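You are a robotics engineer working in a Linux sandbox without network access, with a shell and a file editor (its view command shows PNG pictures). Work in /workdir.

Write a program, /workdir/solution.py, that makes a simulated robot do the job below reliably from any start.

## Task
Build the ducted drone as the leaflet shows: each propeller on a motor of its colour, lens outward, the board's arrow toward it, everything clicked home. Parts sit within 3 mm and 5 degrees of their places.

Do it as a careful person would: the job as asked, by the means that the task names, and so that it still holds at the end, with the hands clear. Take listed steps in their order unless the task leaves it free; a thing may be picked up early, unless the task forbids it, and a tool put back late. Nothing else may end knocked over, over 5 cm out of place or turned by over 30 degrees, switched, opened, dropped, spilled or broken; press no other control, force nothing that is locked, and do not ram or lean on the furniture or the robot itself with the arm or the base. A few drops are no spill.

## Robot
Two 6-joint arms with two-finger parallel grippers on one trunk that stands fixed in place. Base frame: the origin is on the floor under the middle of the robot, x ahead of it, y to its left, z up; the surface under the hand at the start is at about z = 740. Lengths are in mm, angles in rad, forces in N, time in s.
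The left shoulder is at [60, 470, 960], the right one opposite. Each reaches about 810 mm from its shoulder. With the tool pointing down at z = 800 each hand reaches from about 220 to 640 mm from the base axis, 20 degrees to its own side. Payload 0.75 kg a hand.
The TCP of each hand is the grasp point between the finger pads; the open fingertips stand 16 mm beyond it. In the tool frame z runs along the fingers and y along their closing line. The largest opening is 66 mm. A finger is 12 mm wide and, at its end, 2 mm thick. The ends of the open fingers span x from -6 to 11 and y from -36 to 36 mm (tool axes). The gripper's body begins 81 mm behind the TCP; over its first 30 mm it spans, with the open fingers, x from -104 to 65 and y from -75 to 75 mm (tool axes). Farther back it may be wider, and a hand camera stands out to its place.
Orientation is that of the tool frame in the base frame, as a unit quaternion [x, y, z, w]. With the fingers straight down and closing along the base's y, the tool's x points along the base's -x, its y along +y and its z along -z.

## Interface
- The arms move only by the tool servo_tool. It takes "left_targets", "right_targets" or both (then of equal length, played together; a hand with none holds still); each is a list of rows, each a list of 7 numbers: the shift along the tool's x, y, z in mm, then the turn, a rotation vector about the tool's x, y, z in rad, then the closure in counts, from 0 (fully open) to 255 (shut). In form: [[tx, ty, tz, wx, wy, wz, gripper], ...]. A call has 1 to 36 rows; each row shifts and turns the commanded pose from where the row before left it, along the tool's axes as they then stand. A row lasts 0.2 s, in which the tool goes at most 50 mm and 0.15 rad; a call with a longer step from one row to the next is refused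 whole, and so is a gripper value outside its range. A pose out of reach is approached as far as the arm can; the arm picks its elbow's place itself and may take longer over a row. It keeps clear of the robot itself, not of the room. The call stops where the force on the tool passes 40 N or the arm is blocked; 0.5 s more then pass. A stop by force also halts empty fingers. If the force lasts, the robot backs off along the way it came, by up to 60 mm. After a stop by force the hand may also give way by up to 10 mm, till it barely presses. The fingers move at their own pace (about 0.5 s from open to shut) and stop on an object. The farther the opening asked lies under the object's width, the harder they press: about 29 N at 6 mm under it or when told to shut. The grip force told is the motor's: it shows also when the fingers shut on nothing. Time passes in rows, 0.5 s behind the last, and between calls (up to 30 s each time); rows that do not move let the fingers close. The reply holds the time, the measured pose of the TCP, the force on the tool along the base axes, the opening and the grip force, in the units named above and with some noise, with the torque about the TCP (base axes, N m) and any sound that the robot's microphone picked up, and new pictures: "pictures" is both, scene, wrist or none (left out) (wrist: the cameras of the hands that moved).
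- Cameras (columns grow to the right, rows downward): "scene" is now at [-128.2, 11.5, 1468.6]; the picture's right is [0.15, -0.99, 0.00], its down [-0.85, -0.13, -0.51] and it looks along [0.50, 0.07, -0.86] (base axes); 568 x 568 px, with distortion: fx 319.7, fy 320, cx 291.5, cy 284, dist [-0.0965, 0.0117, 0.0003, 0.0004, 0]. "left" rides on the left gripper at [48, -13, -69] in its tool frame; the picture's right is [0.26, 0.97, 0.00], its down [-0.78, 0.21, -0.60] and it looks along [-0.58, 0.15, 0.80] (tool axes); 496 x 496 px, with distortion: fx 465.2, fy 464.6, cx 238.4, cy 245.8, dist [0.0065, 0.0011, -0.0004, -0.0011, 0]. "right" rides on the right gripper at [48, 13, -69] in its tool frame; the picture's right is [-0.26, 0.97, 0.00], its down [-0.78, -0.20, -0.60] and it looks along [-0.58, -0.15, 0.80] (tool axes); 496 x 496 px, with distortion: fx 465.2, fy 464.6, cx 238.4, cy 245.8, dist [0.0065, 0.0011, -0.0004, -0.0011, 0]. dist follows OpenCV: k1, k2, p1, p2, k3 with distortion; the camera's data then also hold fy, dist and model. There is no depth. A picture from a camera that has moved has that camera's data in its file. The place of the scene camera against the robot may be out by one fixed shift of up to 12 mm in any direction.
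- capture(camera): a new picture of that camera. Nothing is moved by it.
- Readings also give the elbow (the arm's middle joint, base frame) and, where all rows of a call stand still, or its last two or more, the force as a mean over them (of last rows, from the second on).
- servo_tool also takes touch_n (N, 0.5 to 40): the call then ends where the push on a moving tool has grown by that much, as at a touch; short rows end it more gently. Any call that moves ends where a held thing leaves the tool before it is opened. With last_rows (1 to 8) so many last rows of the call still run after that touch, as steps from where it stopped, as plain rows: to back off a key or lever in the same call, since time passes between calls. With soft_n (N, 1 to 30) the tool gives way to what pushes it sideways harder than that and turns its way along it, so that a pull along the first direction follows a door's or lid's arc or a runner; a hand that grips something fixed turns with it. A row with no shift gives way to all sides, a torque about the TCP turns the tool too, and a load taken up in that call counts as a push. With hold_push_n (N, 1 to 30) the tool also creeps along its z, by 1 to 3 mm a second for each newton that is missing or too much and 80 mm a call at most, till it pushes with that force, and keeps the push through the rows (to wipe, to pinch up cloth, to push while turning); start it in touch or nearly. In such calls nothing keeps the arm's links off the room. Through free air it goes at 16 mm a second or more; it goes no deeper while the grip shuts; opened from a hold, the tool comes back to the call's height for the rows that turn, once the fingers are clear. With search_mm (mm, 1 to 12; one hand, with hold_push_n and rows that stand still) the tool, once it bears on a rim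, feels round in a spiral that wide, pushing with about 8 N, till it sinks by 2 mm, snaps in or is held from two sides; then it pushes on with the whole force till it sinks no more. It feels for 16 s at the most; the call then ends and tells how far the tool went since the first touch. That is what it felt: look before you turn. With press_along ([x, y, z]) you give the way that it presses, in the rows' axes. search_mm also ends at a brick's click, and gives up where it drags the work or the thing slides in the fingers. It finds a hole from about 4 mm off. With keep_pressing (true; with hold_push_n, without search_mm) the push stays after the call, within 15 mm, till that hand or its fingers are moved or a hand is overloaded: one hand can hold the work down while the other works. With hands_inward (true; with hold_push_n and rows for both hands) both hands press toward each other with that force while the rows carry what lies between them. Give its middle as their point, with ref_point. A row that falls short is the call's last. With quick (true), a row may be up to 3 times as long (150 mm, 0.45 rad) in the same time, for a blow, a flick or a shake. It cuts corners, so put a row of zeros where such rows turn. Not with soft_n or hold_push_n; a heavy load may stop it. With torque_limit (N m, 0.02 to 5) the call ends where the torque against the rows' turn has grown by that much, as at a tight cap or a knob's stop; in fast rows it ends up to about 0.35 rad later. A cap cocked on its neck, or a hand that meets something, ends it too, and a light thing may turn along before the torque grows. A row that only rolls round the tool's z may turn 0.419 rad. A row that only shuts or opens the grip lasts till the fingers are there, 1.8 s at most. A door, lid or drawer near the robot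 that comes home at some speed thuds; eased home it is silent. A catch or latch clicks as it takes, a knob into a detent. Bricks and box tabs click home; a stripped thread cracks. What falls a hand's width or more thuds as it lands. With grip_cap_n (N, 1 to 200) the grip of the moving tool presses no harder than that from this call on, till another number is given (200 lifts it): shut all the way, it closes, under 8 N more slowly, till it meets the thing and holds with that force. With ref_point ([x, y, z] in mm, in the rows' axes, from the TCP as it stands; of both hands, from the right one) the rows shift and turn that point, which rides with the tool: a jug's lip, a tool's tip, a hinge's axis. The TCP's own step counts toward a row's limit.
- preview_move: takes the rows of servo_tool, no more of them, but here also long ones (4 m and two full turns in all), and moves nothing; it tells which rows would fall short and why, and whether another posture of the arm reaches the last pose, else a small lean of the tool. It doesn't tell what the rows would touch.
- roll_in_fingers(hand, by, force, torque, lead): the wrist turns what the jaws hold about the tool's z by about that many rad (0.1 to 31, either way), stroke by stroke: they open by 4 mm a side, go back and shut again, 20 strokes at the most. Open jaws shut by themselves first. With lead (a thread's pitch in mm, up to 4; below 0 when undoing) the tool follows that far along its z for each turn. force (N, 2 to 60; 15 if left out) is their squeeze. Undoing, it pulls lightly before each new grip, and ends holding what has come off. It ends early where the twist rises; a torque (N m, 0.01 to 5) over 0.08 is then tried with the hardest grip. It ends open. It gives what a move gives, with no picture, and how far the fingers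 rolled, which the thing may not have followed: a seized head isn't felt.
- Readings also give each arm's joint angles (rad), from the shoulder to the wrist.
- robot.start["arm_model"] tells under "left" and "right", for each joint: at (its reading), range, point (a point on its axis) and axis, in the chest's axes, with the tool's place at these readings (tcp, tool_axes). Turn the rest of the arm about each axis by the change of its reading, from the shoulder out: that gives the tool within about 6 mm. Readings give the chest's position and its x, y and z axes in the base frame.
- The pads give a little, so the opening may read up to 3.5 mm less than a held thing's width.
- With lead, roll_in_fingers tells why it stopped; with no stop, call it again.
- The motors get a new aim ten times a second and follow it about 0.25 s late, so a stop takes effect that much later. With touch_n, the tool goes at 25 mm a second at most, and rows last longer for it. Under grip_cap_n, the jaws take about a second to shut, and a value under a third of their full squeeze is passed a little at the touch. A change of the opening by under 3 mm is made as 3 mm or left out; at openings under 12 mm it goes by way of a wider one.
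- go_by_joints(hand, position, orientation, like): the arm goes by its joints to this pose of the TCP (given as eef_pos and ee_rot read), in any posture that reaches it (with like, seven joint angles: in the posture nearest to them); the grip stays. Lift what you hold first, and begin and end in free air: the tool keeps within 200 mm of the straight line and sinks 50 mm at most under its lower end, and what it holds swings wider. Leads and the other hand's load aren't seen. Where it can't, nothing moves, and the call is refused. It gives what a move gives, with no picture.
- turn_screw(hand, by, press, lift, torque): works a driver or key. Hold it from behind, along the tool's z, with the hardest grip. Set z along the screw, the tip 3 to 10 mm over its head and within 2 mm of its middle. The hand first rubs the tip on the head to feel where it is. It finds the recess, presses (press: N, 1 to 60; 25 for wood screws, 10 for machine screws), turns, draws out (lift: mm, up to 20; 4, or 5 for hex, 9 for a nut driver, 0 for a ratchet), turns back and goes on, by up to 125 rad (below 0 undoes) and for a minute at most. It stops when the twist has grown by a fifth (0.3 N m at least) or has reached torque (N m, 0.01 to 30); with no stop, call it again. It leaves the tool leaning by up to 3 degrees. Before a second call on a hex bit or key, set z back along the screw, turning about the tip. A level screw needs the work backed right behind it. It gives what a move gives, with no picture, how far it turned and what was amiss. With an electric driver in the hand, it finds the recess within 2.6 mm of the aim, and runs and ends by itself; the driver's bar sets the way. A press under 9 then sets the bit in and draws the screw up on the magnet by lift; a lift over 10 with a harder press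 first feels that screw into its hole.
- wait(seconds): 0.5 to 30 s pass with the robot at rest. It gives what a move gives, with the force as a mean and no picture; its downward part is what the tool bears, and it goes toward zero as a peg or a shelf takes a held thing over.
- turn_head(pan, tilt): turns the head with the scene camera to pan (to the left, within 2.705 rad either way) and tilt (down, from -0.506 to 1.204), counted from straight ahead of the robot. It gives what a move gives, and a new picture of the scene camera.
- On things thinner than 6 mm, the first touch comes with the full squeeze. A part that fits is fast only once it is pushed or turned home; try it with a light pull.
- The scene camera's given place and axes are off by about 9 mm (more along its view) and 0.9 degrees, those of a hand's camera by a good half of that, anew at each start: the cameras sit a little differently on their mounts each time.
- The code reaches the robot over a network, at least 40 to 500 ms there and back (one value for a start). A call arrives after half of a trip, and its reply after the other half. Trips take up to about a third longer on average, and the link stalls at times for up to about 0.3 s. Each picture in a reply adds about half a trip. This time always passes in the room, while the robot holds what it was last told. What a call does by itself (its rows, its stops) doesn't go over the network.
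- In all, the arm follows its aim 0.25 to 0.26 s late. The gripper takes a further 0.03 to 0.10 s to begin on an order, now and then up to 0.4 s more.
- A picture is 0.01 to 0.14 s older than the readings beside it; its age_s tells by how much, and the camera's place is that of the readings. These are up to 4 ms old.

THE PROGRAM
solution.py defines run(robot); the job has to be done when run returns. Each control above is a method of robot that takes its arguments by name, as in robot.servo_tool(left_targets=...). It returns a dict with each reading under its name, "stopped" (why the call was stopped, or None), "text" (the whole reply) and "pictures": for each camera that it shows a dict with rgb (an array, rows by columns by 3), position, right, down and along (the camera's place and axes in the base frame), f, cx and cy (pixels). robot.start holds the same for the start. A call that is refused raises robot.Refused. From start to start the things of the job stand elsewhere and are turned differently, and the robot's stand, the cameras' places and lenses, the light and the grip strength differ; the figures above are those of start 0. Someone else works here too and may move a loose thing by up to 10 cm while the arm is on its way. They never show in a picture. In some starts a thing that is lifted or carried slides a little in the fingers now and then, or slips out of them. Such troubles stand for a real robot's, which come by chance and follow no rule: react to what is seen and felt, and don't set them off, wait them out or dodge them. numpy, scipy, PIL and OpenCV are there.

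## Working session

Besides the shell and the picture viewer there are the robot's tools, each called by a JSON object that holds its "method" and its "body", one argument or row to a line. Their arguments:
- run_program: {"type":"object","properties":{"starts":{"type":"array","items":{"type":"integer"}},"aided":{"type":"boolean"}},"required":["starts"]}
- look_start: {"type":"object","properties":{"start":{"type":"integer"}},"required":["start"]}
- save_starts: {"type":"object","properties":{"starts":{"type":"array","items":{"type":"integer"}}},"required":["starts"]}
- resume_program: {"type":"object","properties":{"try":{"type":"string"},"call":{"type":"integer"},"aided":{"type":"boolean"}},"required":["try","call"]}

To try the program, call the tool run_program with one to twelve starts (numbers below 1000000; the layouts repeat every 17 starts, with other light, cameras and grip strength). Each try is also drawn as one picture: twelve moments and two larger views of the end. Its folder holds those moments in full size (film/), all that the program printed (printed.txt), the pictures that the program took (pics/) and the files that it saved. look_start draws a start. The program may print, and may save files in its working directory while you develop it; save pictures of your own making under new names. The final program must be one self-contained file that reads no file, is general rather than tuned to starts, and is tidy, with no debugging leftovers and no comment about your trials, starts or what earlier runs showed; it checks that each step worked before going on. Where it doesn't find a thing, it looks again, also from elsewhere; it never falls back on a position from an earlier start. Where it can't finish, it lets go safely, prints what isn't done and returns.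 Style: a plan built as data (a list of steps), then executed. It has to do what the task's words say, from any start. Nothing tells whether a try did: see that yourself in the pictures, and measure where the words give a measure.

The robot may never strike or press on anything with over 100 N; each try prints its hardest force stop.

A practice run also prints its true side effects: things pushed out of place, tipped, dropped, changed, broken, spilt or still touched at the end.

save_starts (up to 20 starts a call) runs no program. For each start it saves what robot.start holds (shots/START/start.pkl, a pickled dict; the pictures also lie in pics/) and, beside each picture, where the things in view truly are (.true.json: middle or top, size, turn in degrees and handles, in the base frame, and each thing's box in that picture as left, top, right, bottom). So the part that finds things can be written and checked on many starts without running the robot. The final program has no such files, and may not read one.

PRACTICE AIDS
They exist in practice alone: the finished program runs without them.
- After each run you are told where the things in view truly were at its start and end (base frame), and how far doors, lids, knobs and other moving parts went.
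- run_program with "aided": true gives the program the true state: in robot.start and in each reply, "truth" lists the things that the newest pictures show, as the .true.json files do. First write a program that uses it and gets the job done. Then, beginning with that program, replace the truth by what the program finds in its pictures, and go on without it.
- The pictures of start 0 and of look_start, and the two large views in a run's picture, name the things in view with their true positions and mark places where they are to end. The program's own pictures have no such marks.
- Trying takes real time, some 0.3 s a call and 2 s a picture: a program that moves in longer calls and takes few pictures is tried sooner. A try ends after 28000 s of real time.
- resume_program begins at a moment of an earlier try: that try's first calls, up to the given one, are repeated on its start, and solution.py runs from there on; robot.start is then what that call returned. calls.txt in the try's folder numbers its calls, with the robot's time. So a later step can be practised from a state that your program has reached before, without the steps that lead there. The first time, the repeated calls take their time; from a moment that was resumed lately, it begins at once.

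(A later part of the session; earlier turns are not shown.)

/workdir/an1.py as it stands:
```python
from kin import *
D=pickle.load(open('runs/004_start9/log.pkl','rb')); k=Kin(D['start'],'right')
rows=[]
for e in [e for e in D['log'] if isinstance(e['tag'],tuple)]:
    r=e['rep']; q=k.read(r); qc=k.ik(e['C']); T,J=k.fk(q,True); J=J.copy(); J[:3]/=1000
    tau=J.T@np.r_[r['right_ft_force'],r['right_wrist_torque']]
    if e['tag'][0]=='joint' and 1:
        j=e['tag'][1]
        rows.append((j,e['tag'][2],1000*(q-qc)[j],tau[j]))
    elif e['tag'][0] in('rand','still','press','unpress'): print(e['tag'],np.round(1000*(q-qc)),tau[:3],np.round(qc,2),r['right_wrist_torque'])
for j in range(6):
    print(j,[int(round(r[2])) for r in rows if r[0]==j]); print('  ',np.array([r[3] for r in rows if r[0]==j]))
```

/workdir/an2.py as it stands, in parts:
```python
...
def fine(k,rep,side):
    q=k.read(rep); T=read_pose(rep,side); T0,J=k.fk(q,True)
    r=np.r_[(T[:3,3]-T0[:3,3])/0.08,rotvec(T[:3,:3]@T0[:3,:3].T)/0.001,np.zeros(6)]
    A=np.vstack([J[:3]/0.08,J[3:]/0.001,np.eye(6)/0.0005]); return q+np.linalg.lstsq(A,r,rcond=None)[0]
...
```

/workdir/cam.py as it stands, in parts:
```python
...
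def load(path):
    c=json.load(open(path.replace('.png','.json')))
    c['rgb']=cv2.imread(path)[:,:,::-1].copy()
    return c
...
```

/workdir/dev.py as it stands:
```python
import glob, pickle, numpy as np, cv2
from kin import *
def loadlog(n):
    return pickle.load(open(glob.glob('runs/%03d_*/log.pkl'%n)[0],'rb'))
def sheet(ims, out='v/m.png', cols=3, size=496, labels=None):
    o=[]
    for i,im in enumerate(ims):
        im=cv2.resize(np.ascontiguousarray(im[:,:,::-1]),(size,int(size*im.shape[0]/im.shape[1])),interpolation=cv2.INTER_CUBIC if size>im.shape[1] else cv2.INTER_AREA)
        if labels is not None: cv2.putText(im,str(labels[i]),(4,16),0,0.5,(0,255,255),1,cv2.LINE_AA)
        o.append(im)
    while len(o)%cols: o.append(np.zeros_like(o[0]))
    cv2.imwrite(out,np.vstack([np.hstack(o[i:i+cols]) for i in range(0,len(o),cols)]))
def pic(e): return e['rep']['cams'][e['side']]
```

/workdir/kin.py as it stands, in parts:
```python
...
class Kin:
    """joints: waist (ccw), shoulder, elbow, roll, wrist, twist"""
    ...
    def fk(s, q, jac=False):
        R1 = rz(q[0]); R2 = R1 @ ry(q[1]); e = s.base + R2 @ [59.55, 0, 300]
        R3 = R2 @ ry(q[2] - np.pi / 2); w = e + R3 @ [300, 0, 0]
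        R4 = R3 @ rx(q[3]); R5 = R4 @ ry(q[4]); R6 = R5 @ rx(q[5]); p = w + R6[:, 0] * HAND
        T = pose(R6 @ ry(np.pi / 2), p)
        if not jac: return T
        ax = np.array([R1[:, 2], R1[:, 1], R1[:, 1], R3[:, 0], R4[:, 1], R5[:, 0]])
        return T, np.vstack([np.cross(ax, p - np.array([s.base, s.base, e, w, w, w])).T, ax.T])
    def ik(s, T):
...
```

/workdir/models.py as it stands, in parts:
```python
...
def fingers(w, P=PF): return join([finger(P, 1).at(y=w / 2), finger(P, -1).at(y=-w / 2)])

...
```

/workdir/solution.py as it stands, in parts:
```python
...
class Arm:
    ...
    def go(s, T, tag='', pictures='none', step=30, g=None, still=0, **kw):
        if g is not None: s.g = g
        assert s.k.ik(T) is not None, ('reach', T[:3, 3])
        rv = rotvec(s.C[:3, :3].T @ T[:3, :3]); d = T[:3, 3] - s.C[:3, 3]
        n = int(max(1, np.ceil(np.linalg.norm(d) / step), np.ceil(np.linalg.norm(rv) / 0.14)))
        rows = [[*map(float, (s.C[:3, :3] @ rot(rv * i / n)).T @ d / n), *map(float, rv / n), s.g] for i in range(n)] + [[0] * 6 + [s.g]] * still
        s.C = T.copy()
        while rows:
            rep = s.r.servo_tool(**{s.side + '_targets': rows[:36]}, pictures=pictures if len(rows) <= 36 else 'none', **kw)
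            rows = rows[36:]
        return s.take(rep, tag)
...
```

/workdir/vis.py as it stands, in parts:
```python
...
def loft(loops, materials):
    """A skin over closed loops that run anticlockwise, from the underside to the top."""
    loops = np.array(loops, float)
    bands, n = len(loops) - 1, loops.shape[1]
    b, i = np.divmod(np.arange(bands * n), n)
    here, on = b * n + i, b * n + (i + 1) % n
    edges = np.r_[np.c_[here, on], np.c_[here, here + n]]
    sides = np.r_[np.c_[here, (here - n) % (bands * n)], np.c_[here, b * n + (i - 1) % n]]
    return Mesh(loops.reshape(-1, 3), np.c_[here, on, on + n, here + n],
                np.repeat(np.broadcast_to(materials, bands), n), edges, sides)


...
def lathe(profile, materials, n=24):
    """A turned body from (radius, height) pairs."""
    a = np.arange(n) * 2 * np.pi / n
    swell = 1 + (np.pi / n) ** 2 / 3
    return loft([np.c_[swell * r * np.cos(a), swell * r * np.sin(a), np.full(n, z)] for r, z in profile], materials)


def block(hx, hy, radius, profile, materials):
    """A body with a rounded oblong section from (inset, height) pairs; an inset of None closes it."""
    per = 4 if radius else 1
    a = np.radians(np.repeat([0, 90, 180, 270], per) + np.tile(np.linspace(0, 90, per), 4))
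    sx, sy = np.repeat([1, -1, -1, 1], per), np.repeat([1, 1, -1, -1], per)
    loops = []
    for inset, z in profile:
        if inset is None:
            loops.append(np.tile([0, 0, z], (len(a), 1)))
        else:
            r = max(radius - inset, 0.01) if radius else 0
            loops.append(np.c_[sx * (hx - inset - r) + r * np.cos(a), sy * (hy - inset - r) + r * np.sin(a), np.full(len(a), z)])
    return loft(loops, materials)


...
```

```bash
mkdir -p /workdir/src /workdir/old && cd /workdir && mv t[1-8].py an1.py base.py chassis_T*.pkl old/ && cat > src/a_geometry.py <<'E'
"""Builds the ducted drone with two arms, guided by the scene camera and the hand cameras.

Lengths are in mm and angles in rad, unless a name says degrees. A pose is a 4 x 4 matrix. The pose of a hand is
that of its tip frame: the tool's axes, with the origin midway between the fingertips.
"""
import itertools
from collections import namedtuple

import cv2
import numpy as np
from scipy import ndimage
from scipy.spatial.transform import Rotation

TABLE = 740.0
UP = np.array([0.0, 0.0, 1.0])


class Setback(Exception):
    """An attempt did not work; the step can be tried again."""


# ====================================================================== poses
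def rot(vector):
    return cv2.Rodrigues(np.asarray(vector, float).reshape(3))[0]


def rotvec(R):
    return Rotation.from_matrix(R).as_rotvec()


def rx(angle):
    return rot([angle, 0, 0])


def ry(angle):
    return rot([0, angle, 0])


def rz(angle):
    return rot([0, 0, angle])


def pose(R=None, p=(0, 0, 0)):
    T = np.eye(4)
    T[:3, 3] = p
    if R is not None:
        T[:3, :3] = R
    return T


def flat(x=0.0, y=0.0, z=0.0, degrees=0.0):
    return pose(rz(np.radians(degrees)), (x, y, z))


def pointing_down(p, yaw_degrees, lean_degrees):
    """A hand at p whose fingers lean from straight down toward the given compass direction."""
    return pose(rz(np.radians(yaw_degrees)) @ ry(np.radians(180 - lean_degrees)), p)


def raised(T, height):
    return flat(z=height) @ T


def inv(T):
    return pose(T[:3, :3].T, -T[:3, :3].T @ T[:3, 3])


def apply(T, points):
    return np.asarray(points, float) @ T[:3, :3].T + T[:3, 3]


def nudge(step, about=(0, 0, 0)):
    """The move made of a turn (step[:3]) round a point and a shift (step[3:])."""
    R = rot(step[:3])
    return pose(R, about - R @ about + step[3:])


def twist(T, about):
    """The turn round a point and the shift that make up the move T."""
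    return np.r_[rotvec(T[:3, :3]), apply(T, about) - about]


def lever(R, origin, point):
    """Maps a small move given in the axes R round origin to the same move in base axes round point."""
    return np.block([[R, np.zeros((3, 3))], [np.cross(R.T, point - origin).T, R]])


def spread(degrees, mm):
    """The covariance of a small turn and shift."""
    return np.diag(np.r_[np.broadcast_to(np.radians(degrees), 3), np.broadcast_to(mm, 3)] ** 2)


def length(vector):
    return float(np.linalg.norm(vector))


def heading(vector):
    return float(np.degrees(np.arctan2(vector[1], vector[0])))


E
cat > src/b_shapes.py <<'E'
# ====================================================================== shapes
PLAIN, LIGHT, BLACK, SLATE, WHITE, PINK, GREEN, YELLOW, GOLD, BLUE, RED, PURPLE = range(12)
HUES = {PINK: (337, 15), GREEN: (112, 30), YELLOW: (45, 14), GOLD: (37, 16), BLUE: (203, 18), RED: (3, 14),
        PURPLE: (272, 24)}
SHADES = {BLACK: 0, SLATE: 1, LIGHT: 2, WHITE: 3}


class Mesh:
    """Quads with a material each, and the edges between them with the quad on either side."""

    def __init__(self, points, quads, material, edges, sides):
        self.points, self.quads, self.material, self.edges, self.sides = points, quads, material, edges, sides
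        corners = points[quads]
        normals = np.cross(corners[:, 2] - corners[:, 0], corners[:, 3] - corners[:, 1])
        self.normals = normals / (np.linalg.norm(normals, axis=1, keepdims=True) + 1e-12)
        self.heights = (self.normals * corners[:, 0]).sum(1)

    def moved(self, T):
        return Mesh(apply(T, self.points), self.quads, self.material, self.edges, self.sides)

    def at(self, x=0.0, y=0.0, z=0.0, degrees=0.0):
        return self.moved(flat(x, y, z, degrees))

    def cloud(self):
        """Points along all edges, a few millimetres apart."""
        a, b = self.points[self.edges].transpose(1, 0, 2)
        count = np.ceil(np.linalg.norm(b - a, axis=1) / 3 + 1e-6).astype(int)
        edge = np.repeat(np.arange(len(a)), count)
        share = (np.arange(len(edge)) - np.repeat(np.cumsum(count) - count, count)) / count[edge]
        points = a[edge] + share[:, None] * (b - a)[edge]
        return points[np.unique(np.round(points / 3), axis=0, return_index=True)[1]]


def loft(loops, materials):
    """A skin over closed loops that run anticlockwise, from the underside to the top."""
    loops = np.array(loops, float)
    bands, n = len(loops) - 1, loops.shape[1]
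    b, i = np.divmod(np.arange(bands * n), n)
    here, on = b * n + i, b * n + (i + 1) % n
    edges = np.r_[np.c_[here, on], np.c_[here, here + n]]
    sides = np.r_[np.c_[here, (here - n) % (bands * n)], np.c_[here, b * n + (i - 1) % n]]
    return Mesh(loops.reshape(-1, 3), np.c_[here, on, on + n, here + n],
                np.repeat(np.broadcast_to(materials, bands), n), edges, sides)


def join(meshes):
    points = np.cumsum([0] + [len(m.points) for m in meshes])
    quads = np.cumsum([0] + [len(m.quads) for m in meshes])
    return Mesh(np.vstack([m.points for m in meshes]), np.vstack([m.quads + a for m, a in zip(meshes, points)]),
                np.hstack([m.material for m in meshes]), np.vstack([m.edges + a for m, a in zip(meshes, points)]),
                np.vstack([m.sides + a for m, a in zip(meshes, quads)]))


def lathe(profile, materials, n=24):
    """A turned body from (radius, height) pairs."""
    a = np.arange(n) * 2 * np.pi / n
    swell = 1 + (np.pi / n) ** 2 / 3
    return loft([np.c_[swell * r * np.cos(a), swell * r * np.sin(a), np.full(n, z)] for r, z in profile], materials)


def block(half_x, half_y, radius, profile, materials):
    """A body with a rounded oblong section from (inset, height) pairs; an inset of None closes it."""
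    per = 4 if radius else 1
    a = np.radians(np.repeat([0, 90, 180, 270], per) + np.tile(np.linspace(0, 90, per), 4))
    sx, sy = np.repeat([1, -1, -1, 1], per), np.repeat([1, 1, -1, -1], per)
    loops = []
    for inset, z in profile:
        if inset is None:
            loops.append(np.tile([0, 0, z], (len(a), 1)))
        else:
            r = max(radius - inset, 0.01) if radius else 0
            loops.append(np.c_[sx * (half_x - inset - r) + r * np.cos(a), sy * (half_y - inset - r) + r * np.sin(a),
                               np.full(len(a), z)])
    return loft(loops, materials)


def box(half_x, half_y, low, high, materials, radius=0.0):
    return block(half_x, half_y, radius, [(None, low), (0, low), (0, high), (None, high)], materials)


def cylinder(radius, low, high, materials, n=24):
    return lathe([(0, low), (radius, low), (radius, high), (0, high)], materials, n)


def patch(corners, z, material):
    loop = np.c_[np.array(corners, float), np.full(len(corners), z)]
    middle = np.tile(loop.mean(0), (len(loop), 1))
    return loft([middle, loop, middle], material)


def oblong(half_x, half_y):
    return [(half_x, half_y), (-half_x, half_y), (-half_x, -half_y), (half_x, -half_y)]


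# Each part has its underside at z = 0 and x toward the drone's nose.
MOTORS = {(47, 64): PINK, (47, -64): GREEN, (-47, 64): GREEN, (-47, -64): PINK}
NOSE, TAIL, DECK, BELL_TOP = 57.0, -56.0, 4.0, 16.7


def chassis_shape():
    top = [PLAIN, PLAIN, SLATE]
    parts = [box(71, 21, 0, DECK, top, 6).at(1),
             block(13.1, 14.1, 0, [(2.5, DECK), (0, DECK), (0, 9.2), (1.1, 9.2), (2.5, 7.8), (2.5, DECK)], YELLOW).at(NOSE),
             lathe([(4.7, DECK), (7.5, DECK), (7.5, 13), (5.8, 13), (4.7, 11.9), (4.7, DECK)], GOLD).at(TAIL)]
    for (x, y), colour in MOTORS.items():
        pod = [lathe([(37.4, 0), (42.85, 0), (42.85, DECK), (37.4, DECK), (37.4, 0)], top + [PLAIN], 48),
               cylinder(10.3, 0, DECK, PLAIN, 12), cylinder(8.2, DECK, 7.6, PLAIN, 12), cylinder(1, BELL_TOP, 26, PLAIN, 6),
               lathe([(0, 7.6), (9.2, 7.6), (9.2, 14.7), (7.2, BELL_TOP), (0, BELL_TOP)], colour)]
        for turn, half in (0, 32), (120, 19.2), (-120, 19.2):
            spoke = join([box(half, 3.55, 0, DECK, top).at(half), box(1.5, 3.5, DECK, 10, PLAIN).at(38.5)])
            pod.append(spoke.at(degrees=heading((-x, -y)) + turn))
        parts += [join(pod).at(x, y), cylinder(1.2, DECK, 16, PLAIN, 6).at(10 * np.sign(x), 10 * np.sign(y))]
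    return join(parts)


def board_shape():
    grommet = lathe([(0, 4.3), (3.04, 4.3), (3.04, 6.5), (2.54, 7), (0, 7)], RED, 16)
    return join([box(14.5, 14.5, 2.7, 4.3, PLAIN, 2.5), box(5.5, 5.5, 4.3, 5.7, BLACK),
                 patch([(5.2, 0), (-0.1, 4.5), (-0.1, -4.5)], 5.8, WHITE), patch(oblong(2.6, 1.6), 5.8, WHITE).at(-2.6)]
                + [grommet.at(x, y) for x, y in oblong(10, 10)])


def camera_shape():
    profile = [(None, 0), (1.8, 0), (0.5, 0.5), (0, 1.8), (0, 24.2), (0.5, 25.5), (1.8, 26), (None, 26)]
    return join([block(10, 11, 1.8, profile, YELLOW), cylinder(6.8, 0, 8, BLACK).moved(pose(ry(np.pi / 2), (10, 0, 15.7)))])


def canopy_shape():
    parts = [block(38, 19, 2, [(None, 0), (0, 0), (0, 18), (1, 19), (None, 19)], [PLAIN, PLAIN, WHITE, WHITE]),
             block(32.05, 18.1, 0, [(2.5, 19), (0, 19), (0, 26.2), (1.1, 26.2), (2.5, 24.8), (2.5, 19)], WHITE)]
    vent = patch(oblong(1.2, 4), 19.1, BLACK).moved(pose(rx(np.pi / 2), (0, 0, 8)))
    half = join([patch(oblong(2.5, 5), 19.2, GOLD).at(20)] + [vent.at(x) for x in range(-18, 19, 6)])
    return join(parts + [half, half.at(degrees=180)])


def antenna_shape():
    return join([lathe([(0, 0), (3, 0), (3.8, 0.8), (3.8, 12), (0, 12)], GOLD, 16), cylinder(2.2, 12, 35, BLACK, 10),
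                 lathe([(0, 35), (5.7, 35), (7.8, 37.1), (7.8, 52.9), (5.7, 55), (0, 55)], PURPLE)])


def propeller_shape(colour, hand):
    pitch, loops = rx(hand * np.radians(19)), []
    for r, half in (4.5, 0), (4.5, 2.7), (11, 5.5), (18, 6.7), (25, 6), (32, 4.4), (35.5, 3), (37.5, 0):
        thick = 0.6 if half else 0
        loops.append(np.array([(r, half, 0), (r, 0, thick), (r, -half, 0), (r, 0, -thick)]) @ pitch.T + (0, 0, 4.6))
    blade = loft(loops, colour)
    hub = lathe([(0, 0), (5.35, 0), (5.35, 9), (1.05, 9), (0, 9)], [colour, colour, colour, PLAIN])
    return join([hub, blade, blade.at(degrees=180)])


def duct_shape():
    return lathe([(40, 0), (42.5, 0), (43, 24), (40, 24), (40, 0)], BLUE, 64)


def battery_shape():
    profile = [(None, -29), (1, -29), (0, -28), (0, -26.8), (0, 26.8), (0, 28), (1, 29), (None, 29)]
    return block(12, 15, 1.6, profile, [BLACK] * 3 + [RED] + [BLACK] * 3).moved(pose(ry(np.pi / 2), (0, 0, 12)))


def tray_shape(half_x, half_y, rim):
    tile = patch(oblong(half_x / 5 - 0.6, half_y / 5 - 0.6), 5, SLATE)
    floor = [tile.at((half_x - 3) * i / 5, (half_y - 3) * j / 5) for i in range(-4, 5, 2) for j in range(-4, 5, 2)]
    walls = [box(half / 5, 1.5, 0, rim, SLATE).at(half * i / 5, away - 1.5).at(degrees=turn) for i in range(-4, 5, 2)
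             for half, away, turns in ((half_x, half_y, (0, 180)), (half_y, half_x, (90, 270))) for turn in turns]
    return join(floor + walls)


def fingers_shape(gap):
    sections = [(-83, -32.5, 35.5, 4, 26, 26), (-64.6, -30.5, 35.5, 3.5, 24, 24), (-52.6, -23.7, 15.25, 5.06, 25.3, 20),
                (0, -5, 5, -0.1, 1.7, 1.7)]
    loops = [[(front, inner, z), (front, outer, z), (back, outer_back, z), (back, inner, z)]
             for z, back, front, inner, outer, outer_back in sections]
    loops = np.array([[(0, 10, -83)] * 4] + loops + [[(0, 1, 0)] * 4]) + (0, gap / 2, 0)
    return join([loft(side, [PLAIN] * 3 + [BLACK] * 2) for side in (loops, loops[:, ::-1] * (1, -1, 1))])


E
cat > src/c_pictures.py <<'E'
# ====================================================================== pictures
class Picture:
    """An undistorted, white-balanced picture. pose is the camera's as the robot gives it."""

    def __init__(self, data, white=None):
        self.K = np.array([[data['f'], 0, data['cx']], [0, data.get('fy', data['f']), data['cy']], [0, 0, 1.0]])
        self.focal, self.centre = self.K[[0, 1], [0, 1]], self.K[:2, 2]
        u, _, v = np.linalg.svd(np.array([data['right'], data['down'], data['along']]).T)
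        self.pose = pose(u @ v, data['position'])
        distortion = np.array(data.get('dist', np.zeros(5)), float)
        rgb = cv2.undistort(np.ascontiguousarray(data['rgb']), self.K, distortion).astype(np.float32)
        self.size = np.array(rgb.shape[1::-1])
        self.white = self.colour_cast(rgb) if white is None else white
        self.rgb = cv2.GaussianBlur(rgb / self.white.astype(np.float32), (0, 0), 0.7)
        hsv = cv2.cvtColor(self.rgb / 255, cv2.COLOR_RGB2HSV)
        self.hue, self.vivid = hsv[..., 0], hsv[..., 1] * hsv[..., 2] / (hsv[..., 2] + 0.047)
        self.maps = {PLAIN: np.log(self.rgb.mean(2) + 15)}

    @staticmethod
    def colour_cast(rgb):
        small = cv2.resize(rgb, (62, 62), interpolation=cv2.INTER_AREA).reshape(-1, 3)
        top = small.max(1)
        grey = small[(np.ptp(small, axis=1) < 0.2 * top) & (top > 50) & (top < 245)]
        return np.median(grey / grey.mean(1, keepdims=True), axis=0) if len(grey) > 50 else np.ones(3)

    def likeness(self, material):
        """How much each pixel looks like a coloured material (0 to 1); for PLAIN, the log of its brightness."""
        if material not in self.maps:
            hue, width = HUES[material]
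            off = np.abs((self.hue - hue + 180) % 360 - 180)
            self.maps[material] = np.clip((self.vivid - 0.13) / 0.3, 0, 1) * np.clip(2 - off / width * 1.3, 0, 1)
        return self.maps[material]

    def project(self, points):
        return points[..., :2] / points[..., 2:] * self.focal + self.centre

    def rays(self, pixels):
        slopes = (np.asarray(pixels, float) - self.centre) / self.focal
        return np.concatenate([slopes, np.ones(slopes.shape[:-1] + (1,))], -1)

    def shows(self, point, margin=0.0):
        return point[2] > 3 and bool((np.abs(self.project(point) - self.size / 2) < self.size / 2 - margin).all())


def sample(image, pixels):
    xy = pixels.reshape(len(pixels), -1, 2).astype(np.float32)
    values = cv2.remap(image, xy[..., 0], xy[..., 1], cv2.INTER_LINEAR, borderMode=cv2.BORDER_REPLICATE)
    return values.reshape(pixels.shape[:-1] + image.shape[2:])


class Layer:
    """Meshes given in a camera's frame, as that camera sees them."""

    def __init__(self, picture, meshes):
        self.picture = picture
        corners, planes, material = [np.zeros((0, 4, 2))], [np.zeros((0, 3))], [np.zeros(0, int)]
        for mesh in meshes:
            shown = (mesh.heights < -1e-6) & (mesh.points[mesh.quads][..., 2].min(1) > 3)
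            corners.append(picture.project(mesh.points[mesh.quads[shown]]))
            planes.append(mesh.normals[shown] / mesh.heights[shown, None])
            material.append(mesh.material[shown])
        self.corners, self.planes, self.material = np.vstack(corners), np.vstack(planes), np.hstack(material)
        self.low, self.high = self.corners.min(1).astype(np.float32), self.corners.max(1).astype(np.float32)

    def behind(self, pixels):
        """Material and depth at each pixel; the table lies behind everything."""
        material, depth = np.full(len(pixels), LIGHT), np.full(len(pixels), np.inf)
        near = np.nonzero((self.high > pixels.min(0)).all(1) & (self.low < pixels.max(0)).all(1))[0]
        x, y, low, high = *pixels.astype(np.float32).T[..., None], self.low[near], self.high[near]
        p, f = np.nonzero((x >= low[:, 0]) & (x <= high[:, 0]) & (y >= low[:, 1]) & (y <= high[:, 1]))
        a = self.corners[near[f]] - pixels[p, None]
        b = np.roll(a, -1, axis=1)
        hit = (a[..., 0] * b[..., 1] - a[..., 1] * b[..., 0] <= 1e-9).all(1)
        p, f = p[hit], near[f[hit]]
        z = 1 / (self.planes[f] * self.picture.rays(pixels[p])).sum(1)
        order = np.argsort(-z)
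        material[p[order]], depth[p[order]] = self.material[f[order]], z[order]
        return material, depth

    def mask(self, materials):
        image = np.zeros(self.picture.size[::-1], np.uint8)
        for corners in self.corners[np.isin(self.material, materials)]:
            cv2.fillConvexPoly(image, np.round(np.clip(corners, -3000, 3000)).astype(np.int32), 1)
        return image


def contrast(inner, outer):
    """The map in which the border of two materials shows and the sign of the step there; (-1, 0) if in none."""
    if {inner, outer} == {YELLOW, GOLD} or inner == outer:
        return -1, 0
    if inner in HUES or outer in HUES:
        return (inner, -1) if inner in HUES else (outer, 1)
    if inner in SHADES and outer in SHADES:
        return PLAIN, np.sign(SHADES[outer] - SHADES[inner])
    return -1, 0


CONTRASTS = np.array([[contrast(a, b) for b in range(PURPLE + 1)] for a in range(PURPLE + 1)])


class Outline:
    """Points along the borders of a mesh that should show in a picture, in front of and behind the scenery."""

    def __init__(self, mesh, scenery, spacing):
        picture = self.picture = scenery.picture
        front, materials = (mesh.heights < 0)[mesh.sides], mesh.material[mesh.sides]
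        borders = (front[:, 0] != front[:, 1]) | (front.all(1) & (materials[:, 0] != materials[:, 1]))
        ends = mesh.points[mesh.edges[borders]]
        ends = ends[ends[..., 2].min(1) > 20]
        along = np.diff(picture.project(ends), axis=1)[:, 0]
        lengths = np.linalg.norm(along, axis=1)
        total = np.r_[0, np.cumsum(np.minimum(lengths, 1500))]
        marks = np.arange(spacing / 2, total[-1], spacing)
        e = np.searchsorted(total, marks) - 1
        t = (marks - total[e]) / (total[e + 1] - total[e])
        t = t * ends[e, 0, 2] / (t * ends[e, 0, 2] + (1 - t) * ends[e, 1, 2])
        self.points = ends[e, 0] + t[:, None] * (ends[e, 1] - ends[e, 0])
        self.pixels, self.normals = picture.project(self.points), along[e, ::-1] * (-1, 1) / lengths[e, None]
        self.map = self.sign = np.zeros(len(e), int)
        self.keep(((self.pixels > 5) & (self.pixels < picture.size - 6)).all(1))
        if len(self):
            beside = np.vstack([self.pixels + side * self.normals for side in (-2.5, -0.3, 0.3, 2.5)])
            (own, own_depth), (other, other_depth) = Layer(picture, [mesh]).behind(beside), scenery.behind(beside)
            mine = (own_depth < other_depth + 3).reshape(4, -1)
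            material = np.where(mine.ravel(), own, other).reshape(4, -1)
            depth = np.where(mine.ravel(), own_depth, other_depth).reshape(4, -1)
            self.map, self.sign = CONTRASTS[material[1], material[2]].T
            self.keep((depth[1:3].max(0) > 0.988 * self.points[:, 2]) & mine[1:3].any(0) & (self.map >= 0)
                      & (material[0] == material[1]) & (material[2] == material[3]))

    def __len__(self):
        return len(self.points)

    def keep(self, which):
        self.points, self.pixels, self.normals = self.points[which], self.pixels[which], self.normals[which]
        self.map, self.sign = self.map[which], self.sign[which]

    def read(self, pixels):
        """Each point's map at its own row of pixels, signed so that it should rise along the normal."""
        values = np.zeros(pixels.shape[:-1], np.float32)
        for which in set(self.map):
            values[self.map == which] = sample(self.picture.likeness(which), pixels[self.map == which])
        return values * self.sign[:, None]

    def best_shift(self, reach):
        """The shift in pixels that lays the outline best on the picture's edges, and the score there."""
        if len(self) < 6:
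            return np.zeros(2), 0.0
        self.keep(np.linspace(0, len(self) - 1, min(120, len(self))).astype(int))
        grid = float(np.clip(np.ptp(self.pixels, axis=0).max() / 30, 1.5, 3.5))
        span = np.arange(-(reach // grid), reach // grid + 1) * grid
        shifts = np.stack(np.meshgrid(span, span), -1).reshape(-1, 2)
        pixels, across = self.pixels[:, None] + shifts, 1.1 * grid * self.normals[:, None]
        rise = np.clip(self.read(pixels + across) - self.read(pixels - across), -0.2, 0.6) / 0.6
        score = np.where(self.map == PLAIN, 0.7, 1.0) @ rise / len(self)
        best = np.argmax(score * (1 - 0.1 * (shifts ** 2).sum(1) / reach ** 2))
        return shifts[best], float(score[best])

    def find_edges(self, reach):
        """The distance along each normal to the picture's edge, and how clear that edge is (0 to 1)."""
        span = np.arange(-reach - 4, reach + 4.01, 0.5)
        values = self.read(self.pixels[:, None] + span[:, None] * self.normals[:, None])
        rise, at = np.minimum(values[:, 12:-4] - values[:, 4:-12], values[:, 14:-2] - values[:, 2:-14]), span[8:-8]
        peak = rise >= ndimage.maximum_filter1d(rise, 3, axis=1)
        best = np.argmax(peak * np.minimum(rise, 0.35 + 0.3 * rise) * np.exp(-0.5 * (at / (0.9 * reach)) ** 2), axis=1)
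        offset, near = at[best], np.arange(-3, 3.01, 0.5)
        for _ in range(2):
            colours = sample(self.picture.rgb, self.pixels[:, None] + (offset[:, None] + near)[..., None] * self.normals[:, None])
            step = colours[:, -2:].mean(1) - colours[:, :2].mean(1)
            axis = step - 0.7 * step.mean(1, keepdims=True) * (self.map != PLAIN)[:, None]
            slope = np.clip(np.diff((colours * axis[:, None]).sum(2), axis=1), 0, None) ** 2
            offset = offset + slope @ (near[1:] - 0.25) / (slope.sum(1) + 1e-9)
        return offset, np.clip((rise[np.arange(len(best)), best] - 0.08) / 0.25, 0, 1)

    def slopes(self, about):
        """How far each point moves along its normal, in pixels, for a small turn round a point and a shift."""
        normals = self.normals * self.picture.focal
        shift = np.c_[normals, -(normals * self.points[:, :2]).sum(1) / self.points[:, 2]] / self.points[:, 2:]
        return np.c_[np.cross(self.points - about, shift), shift]


Fit = namedtuple('Fit', 'pose info hits share merit')


def fit(mesh, scenery, expected, doubt, about, start):
    """Lay a mesh on the picture's edges. doubt is the covariance of its expected pose, for turns round about."""
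    T, trust = start, np.linalg.inv(doubt)
    for reach in 11, 6, 4, 3:
        outline = Outline(mesh.moved(T), scenery, 6 if reach > 5 else 3.5)
        if len(outline) < 6:
            return Fit(T, np.zeros((6, 6)), 0, 0.0, 0.0)
        offset, clear = outline.find_edges(reach)
        slopes, gone, step = outline.slopes(about), twist(T @ inv(expected), about), np.zeros(6)
        for scale in np.geomspace(reach, max(0.8, reach / 5), 6):
            weight = 0.5 * clear / (1 + ((offset - slopes @ step) / scale) ** 2) ** 2 / max(1, scale / 2) ** 2
            info = slopes.T @ (weight[:, None] * slopes)
            step = np.linalg.solve(info + trust, slopes.T @ (weight * offset) - trust @ gone)
        T = nudge(step, about) @ T
    misfit = np.abs(offset - slopes @ step)
    hit = (clear > 0.2) & (misfit < 1.5)
    merit = (np.minimum(2 * clear, 1) / (1 + misfit ** 2) - 0.4).sum()
    DEBUG.update(outline=outline, offset=np.where(clear > 0.2, offset, np.nan))  # dev
    return Fit(T, info, int(hit.sum()), float(hit.mean()), float(merit))


def shifted(picture, T, about, shift):
    """T after a turn of the line of sight that moves the picture of a point by so many pixels."""
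    ray = picture.rays(picture.project(about) + shift)
    return pose(rot(np.cross(about / length(about), ray / length(ray)))) @ T


E
```

```text
(no output)
```

```bash
cd /workdir && cat > old/t9.py <<'E'
from dev import *; from an2 import fine
rows=[]
for f in ['runs/005_start1','runs/006_start4','runs/004_start9']:
    D=pickle.load(open(f+'/log.pkl','rb')); K={s:Kin(D['start'],s) for s in ('left','right')}
    for e in D['log']:
        s=e['side']; q=fine(K[s],e['rep'],s); qc=K[s].ik(e['C'])
        if qc is None or e['rep']['stopped'] or abs(q-qc).max()>0.15: continue
        T,J=K[s].fk(q,True); tau=J[:3].T@np.array(e['rep'][s+'_ft_force'])/1000+J[3:].T@np.array(e['rep'][s+'_wrist_torque'])
        R1=ry(q[1]); el=R1@[60,0,300]; R3=R1@ry(q[2]-np.pi/2); w=R3@[300,0,0]; R5=R3@rx(q[3])@ry(q[4]); h=R5@[100,0,0]; m=np.cross(h,[0,0,-1.])
        rows.append((f[5:]+s,q-qc,tau,(el[0]/300,w[0]/300,h[0]/100,m@R3[:,0]/100,m@(R3@rx(q[3]))[:,1]/100)))
for key in sorted(set(r[0] for r in rows)):
  R=[r for r in rows if r[0]==key]
  if len(R)<20: continue
  for j in range(6):
    y=np.array([r[1][j] for r in R])*1000; t=np.array([r[2][j] for r in R]); G=np.array([r[3] for r in R])
    X={0:G[:,:0],1:G[:,:3],2:G[:,1:3],3:G[:,3:4],4:G[:,4:5],5:G[:,:0]}[j]
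    A=np.c_[t,np.ones(len(y)),X]; c=np.linalg.lstsq(A,y,rcond=None)[0]
    print(key,j,'K %.0f'%(1000/c[0]),c[1:],'res %.1f'%(y-A@c).std(),'tau',np.percentile(t,[2,15,85,98]))
E
PYTHONPATH=. python old/t9.py; python - <<'E'
import pickle
S=pickle.load(open('/workdir/shots/0/start.pkl','rb')); print(S['arm_model']['right']['range'],S['arm_model']['left']['range'],S['arm_model']['right']['point'][:2]); print(S['text'][-600:])
E
```

```text
[[-3.05433, 3.05433], [-1.81514, 1.22173], [0.0, 0.0], [0.03491, 3.10669], [-3.05433, 3.05433], [-1.8326, 2.19911], [-3.05433, 3.05433]] [[-3.05433, 3.05433], [-1.81514, 1.22173], [0.0, 0.0], [0.03491, 3.10669], [-3.05433, 3.05433], [-1.8326, 2.19911], [-3.05433, 3.05433]] [[60.0, -470.0, -48.1], [60.0, -470.0, 0.0]]
2, 0.0, -0.01]
left_grip_width: 66.0
left_grip_force: 0.0
left_joint angles: [0.902, 0.281, 0.0, 1.297, 0.0, 1.576, 0.902]
left_elbow: [147.1, 360.0, 1232.0]
right_eef_pos: [363.2, -208.1, 1033.6]
right_ee_rot: [-0.001, 1.0, -0.003, -0.004]
right_ft_force: [0.3, 0.5, -0.7]
right_wrist_torque: [-0.01, 0.0, -0.02]
right_grip_width: 66.0
right_grip_force: 0.1
right_joint angles: [0.712, 0.147, 0.0, 1.473, 0.002, 1.532, 0.709]
right_elbow: [137.9, -403.1, 1248.0]
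chest position: [-0.1, -0.0, 960.1]
chest axes: [[1.0, 0.0004, 0.0], [-0.0004, 1.0, 0.0], [0.0, 0.0, 1.0]]
head pan, tilt: [0.147, 1.04]Traceback (most recent call last):
  File "/workdir/old/t9.py", line 1, in <module>
    from dev import *; from an2 import fine
    ^^^^^^^^^^^^^^^^^
  File "/workdir/dev.py", line 1, in <module>
    import glob, pickle, numpy as np, cv2
ModuleNotFoundError: No module named 'cv2'
```

```bash
cd /workdir && echo $PYTHONPATH; PYTHONPATH=$PYTHONPATH:. python old/t9.py
```

```text
004_start9right 0 K 1016 [0.58] res 2.5 tau [-0.66 -0.33  0.25  0.48]
004_start9right 1 K 209 [ 19.24 -19.11   5.21 -32.97] res 9.2 tau [-1.21 -0.65  0.78  1.61]
004_start9right 2 K 355 [-1.64 11.49 26.6 ] res 4.3 tau [-2.22 -1.23  1.78  2.4 ]
004_start9right 3 K 225 [ 0.59 14.94] res 3.2 tau [-0.26 -0.12  0.11  0.22]
004_start9right 4 K 582 [ -2.74 -17.78] res 5.0 tau [-1.53 -0.62  1.03  1.48]
004_start9right 5 K 115 [1.14] res 4.5 tau [-0.05 -0.02  0.03  0.05]
005_start1left 0 K 1084 [-0.57] res 2.2 tau [-0.73 -0.44  0.2   0.36]
005_start1left 1 K 1535 [ 52.08 -15.97 -16.04 -12.05] res 17.5 tau [-0.99 -0.36  1.69  2.  ]
005_start1left 2 K 321 [ 6.22  1.07 -7.16] res 5.7 tau [-3.1  -2.37  2.82  3.23]
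005_start1left 3 K -706 [ 1.14 15.31] res 3.5 tau [-0.28 -0.12  0.07  0.19]
005_start1left 4 K -712 [ 0.57 14.47] res 5.3 tau [-2.53 -1.39  1.93  2.66]
005_start1left 5 K 582 [-0.51] res 5.8 tau [-0.05 -0.03  0.04  0.06]
005_start1right 0 K 1034 [-0.97] res 3.1 tau [-0.71 -0.44  0.25  0.49]
005_start1right 1 K 102 [ 32.69  -0.18 -17.13  15.8 ] res 14.0 tau [-1.41 -0.15  1.62  1.97]
005_start1right 2 K 282 [-21.6   36.56   4.05] res 6.6 tau [-2.36 -1.79  2.34  3.09]
005_start1right 3 K -70 [-2.22 24.27] res 4.8 tau [-0.2  -0.13  0.11  0.21]
005_start1right 4 K -342 [-3.03  3.9 ] res 6.2 tau [-1.49 -0.99  1.35  2.09]
005_start1right 5 K 30 [-0.71] res 6.9 tau [-0.07 -0.03  0.05  0.07]
006_start4right 0 K 491 [-0.5] res 2.8 tau [-0.6  -0.24  0.24  0.51]
006_start4right 1 K -829 [ 5830.85   863.3  -6919.83   349.8 ] res 8.5 tau [-0.89 -0.43  0.79  1.11]
006_start4right 2 K 594 [-217.57  223.89   82.55] res 3.6 tau [-3.   -2.6   2.32  2.89]
006_start4right 3 K 78 [ 0.11 16.25] res 2.8 tau [-0.25 -0.14  0.09  0.18]
006_start4right 4 K -630 [  5.02 -24.72] res 3.8 tau [-2.27 -2.09  1.57  1.93]
006_start4right 5 K 19 [-1.52] res 3.5 tau [-0.06 -0.04  0.03  0.06]
```

```bash
cd /workdir && cat > src/d_robot.py <<'E'
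# ====================================================================== the robot
class Filter:
    """A Kalman filter over named groups of six small unknowns."""

    def __init__(self):
        self.slots, self.x, self.P = {}, np.zeros(0), np.zeros((0, 0))

    def __getitem__(self, key):
        return self.x[self.slots[key]]

    def reset(self, key, covariance):
        if key not in self.slots:
            self.slots[key] = slice(len(self.x), len(self.x) + 6)
            self.x, self.P = np.pad(self.x, (0, 6)), np.pad(self.P, (0, 6))
        self.loosen(key, covariance, keep=0.0)

    def loosen(self, key, covariance, keep=1.0):
        slot = self.slots[key]
        self.x[slot] *= keep
        self.P[slot] *= keep
        self.P[:, slot] *= keep
        self.P[slot, slot] += covariance

    def rows(self, terms):
        H = np.zeros((6, len(self.x)))
        for key, slopes in terms:
            H[:, self.slots[key]] += slopes
        return H

    def update(self, H, noise, info, residual):
        """Take in a fit that was made under this filter's prior; residual() tells how far it lies from the estimate."""
        S = H @ self.P @ H.T + noise
        gain, left_over = self.P @ H.T @ np.linalg.inv(S), noise @ np.linalg.solve(S, residual())
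        for _ in range(3):
            self.x += gain @ (residual() - left_over)
        across = H @ self.P
        self.P -= across.T @ np.linalg.solve(np.eye(6) + info @ S, info) @ across
        self.P = (self.P + self.P.T) / 2


class Thing:
    """A thing whose pose is estimated: in the base frame, or in the hand that holds it."""

    def __init__(self, name, kind, beliefs):
        self.name, self.kind, self.beliefs = name, kind, beliefs
        self.mesh, self.cloud = kind.mesh, kind.mesh.cloud()
        self.holder = self.guess = self.seat = None

    def put(self, T, doubt, holder=None):
        """Start anew from a pose in the base frame; doubt is given in the holder's axes."""
        self.holder, self.guess = holder, T if holder is None else inv(holder.tip) @ T
        self.beliefs.reset(self.name, doubt)

    @property
    def local(self):
        return nudge(self.beliefs[self.name], apply(self.guess, self.kind.middle)) @ self.guess

    @property
    def pose(self):
        return self.local if self.holder is None else self.holder.tip @ self.local

    @property
    def middle(self):
        return apply(self.pose, self.kind.middle)

    def slopes(self, point):
        if self.holder is None:
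            return [(self.name, lever(np.eye(3), self.middle, point))]
        return [(self.name, lever(self.holder.tip[:3, :3], self.middle, point))] + self.holder.slopes(point)


class Head:
    """The scene camera."""

    def __init__(self, robot, beliefs):
        self.robot, self.beliefs, self.picture, self.angles = robot, beliefs, None, None

    def look(self, pan, tilt):
        if self.angles == (pan, tilt):
            reply = self.robot.capture(camera='scene')
        else:
            reply, self.angles = self.robot.turn_head(pan=pan, tilt=tilt), (pan, tilt)
            self.beliefs.reset('head', spread(0.8, 10))
        self.picture = Picture(reply['pictures']['scene'], self.picture and self.picture.white)

    @property
    def camera(self):
        return self.picture.pose @ nudge(self.beliefs['head'])

    def camera_slopes(self, point):
        return [('head', lever(self.camera[:3, :3], self.camera[:3, 3], point))]


class Arm:
    """One arm. Its joints are waist, shoulder, elbow, roll, wrist and twist; q holds their readings."""

    ELBOW, FOREARM, HAND, TIP = np.array([59.55, 0, 300]), 300.0, 199.7, flat(2.5, 0, 16)
    LOW, HIGH = np.array([-2.6, -1.0, 0.4, -2.8, 0.25, -2.9]), np.array([2.6, 1.15, 2.85, 2.8, 2.1, 2.9])
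    STIFFNESS = np.array([150, 265, 227, 40, 100, 20]) * 1e3
    DRIFT = spread(0.35, 1.0)

    def __init__(self, robot, side, beliefs):
        self.robot, self.side, self.beliefs, start = robot, side, beliefs, robot.start
        self.shoulder = np.add(start['arm_model'][side]['point'][1], (0, 0, start['chest position'][2]))
        self.signs = np.array([-1, 1, 1, -1, 1, -1] if side == 'left' else [1] * 6)
        self.read(start)
        self.picture = Picture(start['pictures'][side])
        self.mount = inv(self.forward(self.q)[0] @ self.TIP) @ self.picture.pose
        self.aim, self.closure, self.clicks = self.forward(self.q)[0], 0, 0
        self.way, self.learned = np.ones(6), {1: np.zeros(6), -1: np.zeros(6)}
        beliefs.reset(side + ' joints', np.diag(np.radians([1, 1, 1, 2, 2, 4]) ** 2))
        beliefs.reset(side + ' tool', spread(0.7, 2))
        beliefs.reset(side + ' drift', self.DRIFT)
        beliefs.reset(side + ' mount', spread(0.5, 4))
        self.fingers = Thing(side + ' fingers', FINGERS, beliefs)
        self.fingers.put(self.tip, spread(0.05, 0.05), self)

    # ---- kinematics
    def forward(self, q):
        """The TCP's pose at these joint angles, and its turn and shift for each joint's turn."""
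        waist = rz(q[0])
        upper = waist @ ry(q[1])
        fore = upper @ ry(q[2] - np.pi / 2)
        rolled = fore @ rx(q[3])
        hand = rolled @ ry(q[4])
        elbow = self.shoulder + upper @ self.ELBOW
        wrist = elbow + fore[:, 0] * self.FOREARM
        tcp = wrist + hand[:, 0] * self.HAND
        axes = np.array([UP, waist[:, 1], waist[:, 1], fore[:, 0], rolled[:, 1], hand[:, 0]])
        arms = tcp - np.array([self.shoulder, self.shoulder, elbow, wrist, wrist, wrist])
        return pose(hand @ rx(q[5]) @ ry(np.pi / 2), tcp), np.vstack([axes.T, np.cross(axes, arms).T])

    def inverse(self, tcp):
        """Joint angles for one TCP pose or a stack of them; NaN where it is too far."""
        x, y, z = np.moveaxis(tcp[..., :3, 3] - self.HAND * tcp[..., :3, 2] - self.shoulder, -1, 0)
        out, upper, fore = np.hypot(x, y), length(self.ELBOW), self.FOREARM
        far, bend = np.hypot(out, z), np.arctan2(self.ELBOW[0], self.ELBOW[2])
        far = np.where((far < upper + fore - 0.5) & (far > 50), far, np.nan)
        waist = np.arctan2(y, x)
        shoulder = np.arctan2(out, z) - np.arccos((upper ** 2 + far ** 2 - fore ** 2) / (2 * upper * far)) - bend
        elbow = np.pi - np.arccos((upper ** 2 + fore ** 2 - far ** 2) / (2 * upper * fore)) + bend
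        c, s, cp, sp = np.cos(waist), np.sin(waist), np.sin(shoulder + elbow), -np.cos(shoulder + elbow)
        axes = np.stack([c * cp, s * cp, -sp, -s, c, 0 * c, c * sp, s * sp, cp], -1).reshape(np.shape(c) + (3, 3))
        M = axes @ tcp[..., :3, :3]
        return np.stack([waist, shoulder, elbow, np.arctan2(M[..., 1, 2], -M[..., 2, 2]),
                         np.arccos(np.clip(M[..., 0, 2], -1, 1)), np.arctan2(M[..., 0, 1], -M[..., 0, 0])], -1)

    @property
    def extra(self):
        return self.TIP @ nudge(self.beliefs[self.side + ' tool'] + self.beliefs[self.side + ' drift'])

    def tip_at(self, q):
        return self.forward(q + self.beliefs[self.side + ' joints'])[0] @ self.extra

    def solve(self, tip):
        """The readings at which the fingertips truly have this pose."""
        return self.inverse(tip @ inv(self.extra)) - self.beliefs[self.side + ' joints']

    def allows(self, q):
        return ((q > self.LOW) & (q < self.HIGH)).all(-1)

    def strain(self, tips):
        """How awkward poses are for the arm: 0 if easy, infinite if it can't take them."""
        q = self.solve(tips)
        near = np.clip(1 - np.minimum(q - self.LOW, self.HIGH - q) / (0.3, 0.2, 0.45, 0.5, 0.25, 0.5), 0, 1)
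        return np.where(self.allows(q), near ** 2 @ (30, 30, 40, 30, 30, 30) + np.abs(q[..., 5]), np.inf)

    @property
    def tip(self):
        return self.tip_at(self.q)

    @property
    def camera(self):
        return self.tip @ self.mount @ nudge(self.beliefs[self.side + ' mount'])

    def slopes(self, point):
        tcp, jacobian = self.forward(self.q + self.beliefs[self.side + ' joints'])
        tip = tcp @ self.extra
        local = lever(tip[:3, :3], tip[:3, 3], point)
        return [(self.side + ' joints', lever(np.eye(3), tcp[:3, 3], point) @ jacobian),
                (self.side + ' tool', local), (self.side + ' drift', local)]

    def camera_slopes(self, point):
        camera = self.camera
        return self.slopes(point) + [(self.side + ' mount', lever(camera[:3, :3], camera[:3, 3], point))]

    # ---- readings
    def read(self, reply):
        """Take in a reply; the TCP's position sharpens the rounded joint angles."""
        q = np.array(reply[self.side + '_joint angles'])[[0, 1, 3, 4, 5, 6]] * self.signs
        tcp, jacobian = self.forward(q)
        told = pose(Rotation.from_quat(reply[self.side + '_ee_rot']).as_matrix(), reply[self.side + '_eef_pos'])
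        weights = np.repeat([1000, 12], 3)
        rows = np.vstack([weights[:, None] * jacobian, 2000 * np.eye(6)])
        self.q = q + np.linalg.lstsq(rows, np.r_[weights * twist(told @ inv(tcp), tcp[:3, 3]), np.zeros(6)], rcond=None)[0]
        self.gap, self.stopped = reply[self.side + '_grip_width'], reply['stopped']
        self.force = np.array(reply[self.side + '_ft_force'])

    def take(self, reply):
        before = self.q
        self.read(reply)
        keep = np.exp(-length(self.q - before) / 0.7 - 0.003)
        self.beliefs.loosen(self.side + ' drift', (1 - keep ** 2) * self.DRIFT, keep)
        self.clicks += 'click' in reply['text'].lower()
        self.picture.fresh = self.side in reply.get('pictures', {})
        if self.picture.fresh:
            self.picture = Picture(reply['pictures'][self.side], self.picture.white)
            self.picture.fresh, self.fingers.mesh = True, fingers_shape(max(self.gap - 4 * min(self.gap / 66, 1), 0))
        if self.stopped:
            self.aim = self.forward(self.q)[0]

    # ---- moves
    def lag(self, q, way):
        """How far each joint comes to rest from its aim after turning the given way (-1 to 1)."""
        load = np.sin(q[1] + 0.2) + 0.7 * np.sin(q[1] + q[2])
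        rising = np.array([-3, 4, -1, -4, -8, -5]) / 1000 + self.learned[1]
        falling = np.array([3, 12 + 21 * load, 17, 4, 4, 5]) / 1000 + self.learned[-1]
        return falling + (rising - falling) * (1 + way) / 2

    def send(self, aims, still=0, look=False, **limits):
        """Lead the motors' aim through these joint angles, a row for each."""
        rows = []
        for q in aims:
            start, end = self.aim, self.forward(q)[0]
            turn, shift = rotvec(start[:3, :3].T @ end[:3, :3]), end[:3, 3] - start[:3, 3]
            n = int(max(length(turn) / 0.148, length(shift) / 49)) + 1
            rows += [[*((start[:3, :3] @ rot(turn * i / n)).T @ shift / n), *(turn / n)] for i in range(n)]
            self.aim = end
        rows = [[*map(float, row), self.closure] for row in rows + [[0] * 6] * still]
        while rows:
            pictures = 'wrist' if look and len(rows) <= 36 else 'none'
            self.take(self.robot.servo_tool(**{self.side + '_targets': rows[:36]}, pictures=pictures, **limits))
            rows = [] if self.stopped else rows[36:]

    def follow(self, path, trust=0.4, **options):
        """Move through these joint readings, leading each joint by its lag, and learn the lag anew."""
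        start, way = self.q, np.zeros(6)
        aims = []
        for i, q in enumerate(path):
            ahead = path[min(i + 1, len(path) - 1)] - (path[i - 2] if i > 1 else start)
            way = np.where(np.abs(ahead) > 0.001, np.sign(ahead), way)
            aims.append(np.where(way == 0, self.inverse(self.aim) + q - start, q - self.lag(q, way)))
        self.send(aims, **options)
        self.way = np.where(way == 0, self.way, way)
        for sign in 1, -1:
            surprise = np.clip(self.q - path[-1], -0.012, 0.012) * (way == sign) * (not self.stopped)
            self.learned[sign] = np.clip(self.learned[sign] + trust * surprise, -0.02, 0.02)

    def route(self, start, goal, speed):
        """Joint readings from start to the pose goal, a row apart, with the fingertips on a straight line."""
        end, origin = self.solve(goal), self.tip_at(start)[:3, 3]
        if not self.allows(end):
            raise Setback(f'the {self.side} arm cannot reach')
        rows = max(length(goal[:3, 3] - origin) / speed, np.abs(end - start).max() / 0.12)
        time = np.linspace(0, 1, int(1.25 * rows + 2.5) + 1)[1:]
        share = 0.5 * time + 0.25 * (1 - np.cos(np.pi * time))
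        blended = start + share[:, None] * (end - start)
        tips = np.array([self.tip_at(q) for q in blended])
        tips[:, :3, 3] = origin + share[:, None] * (goal[:3, 3] - origin)
        straight = self.solve(tips)
        smooth = self.allows(straight[len(share) // 4:]).all() and np.abs(straight - blended).max() < 0.6
        return list(straight if smooth else blended)

    def move(self, *goals, speed=40.0, **options):
        """Go through these poses in free air."""
        path = [self.q]
        for goal in goals:
            path += self.route(path[-1], goal, speed)
        self.follow(path[1:], **options)
        if self.stopped:
            raise Setback(f'the {self.side} arm was stopped: {self.stopped}')

    def trim(self, goal, point, slack, tries=4):
        """Bring the hand nearer to goal with those joints that promise most; slack is the spread allowed at point."""
        weights = np.diag(slack) ** -0.5
        for _ in range(tries):
            error = weights * twist(goal @ inv(self.tip), point)
            if np.abs(error).max() < 1:
                return True
            jacobian, options = weights[:, None] * self.slopes(point)[0][1], []
            for used in itertools.product((0, 1), repeat=6):
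                J = jacobian * used
                step = np.linalg.solve(J.T @ J + 300 * np.eye(6), J.T @ error)
                scatter = np.where(step * self.way > 0, (1.2, 3, 3, 2, 1.5, 2), (2, 7, 6, 3, 3, 3)) / 1000
                options.append((((error - J @ step) ** 2).sum() + ((J * scatter) ** 2).sum() / 2, step))
            step = min(options[1:], key=lambda option: option[0])[1]
            q0, w0 = self.q, self.way  # dev
            self.follow([self.q + step * 0.6, self.q + step], trust=0.8, still=1)
            note('   trim', error / weights * (57.3, 57.3, 57.3, 1, 1, 1), 'way', w0.astype(int), 'ask', np.round(1000 * step, 1), 'got', np.round(1000 * (self.q - q0), 1))  # dev
        return np.abs(weights * twist(goal @ inv(self.tip), point)).max() < 1

    def look(self):
        self.send([], still=1, look=True)

    def set_gap(self, gap, **options):
        self.closure = int(np.clip(round(255 * (1 - gap / 66)), 0, 255))
        self.send([], still=3, **options)

    def jump(self, tip):
        """Go to a pose by the joints, which also makes the motors' aim known."""
        q = self.solve(tip)
        self.aim = self.forward(q - self.lag(q, 0))[0]
        self.take(self.robot.go_by_joints(hand=self.side, position=self.aim[:3, 3].tolist(),
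                                          orientation=Rotation.from_matrix(self.aim[:3, :3]).as_quat().tolist()))


E
cat > build.py <<'E'
"""build.py [dev main file]: joins src/*.py into solution.py; with no argument it is the final form."""
import glob,sys,re
def source(): return ''.join(open(f).read() for f in sorted(glob.glob('/workdir/src/*.py')))
def final(): return ''.join(l for l in source().splitlines(True) if not l.rstrip().endswith('# dev')).rstrip('\n')+'\n'
def dev(main=None): return source()+'\n'+open('/workdir/devtail.py').read()+(open(main).read() if main else '')
if __name__=='__main__':
    a=sys.argv[1:]
    open('/workdir/solution.py','w').write(final() if not a else dev(None if a[0]=='dev' else a[0]))
    compile(open('/workdir/solution.py').read(),'solution.py','exec')
E
```

```text
(no output)
```

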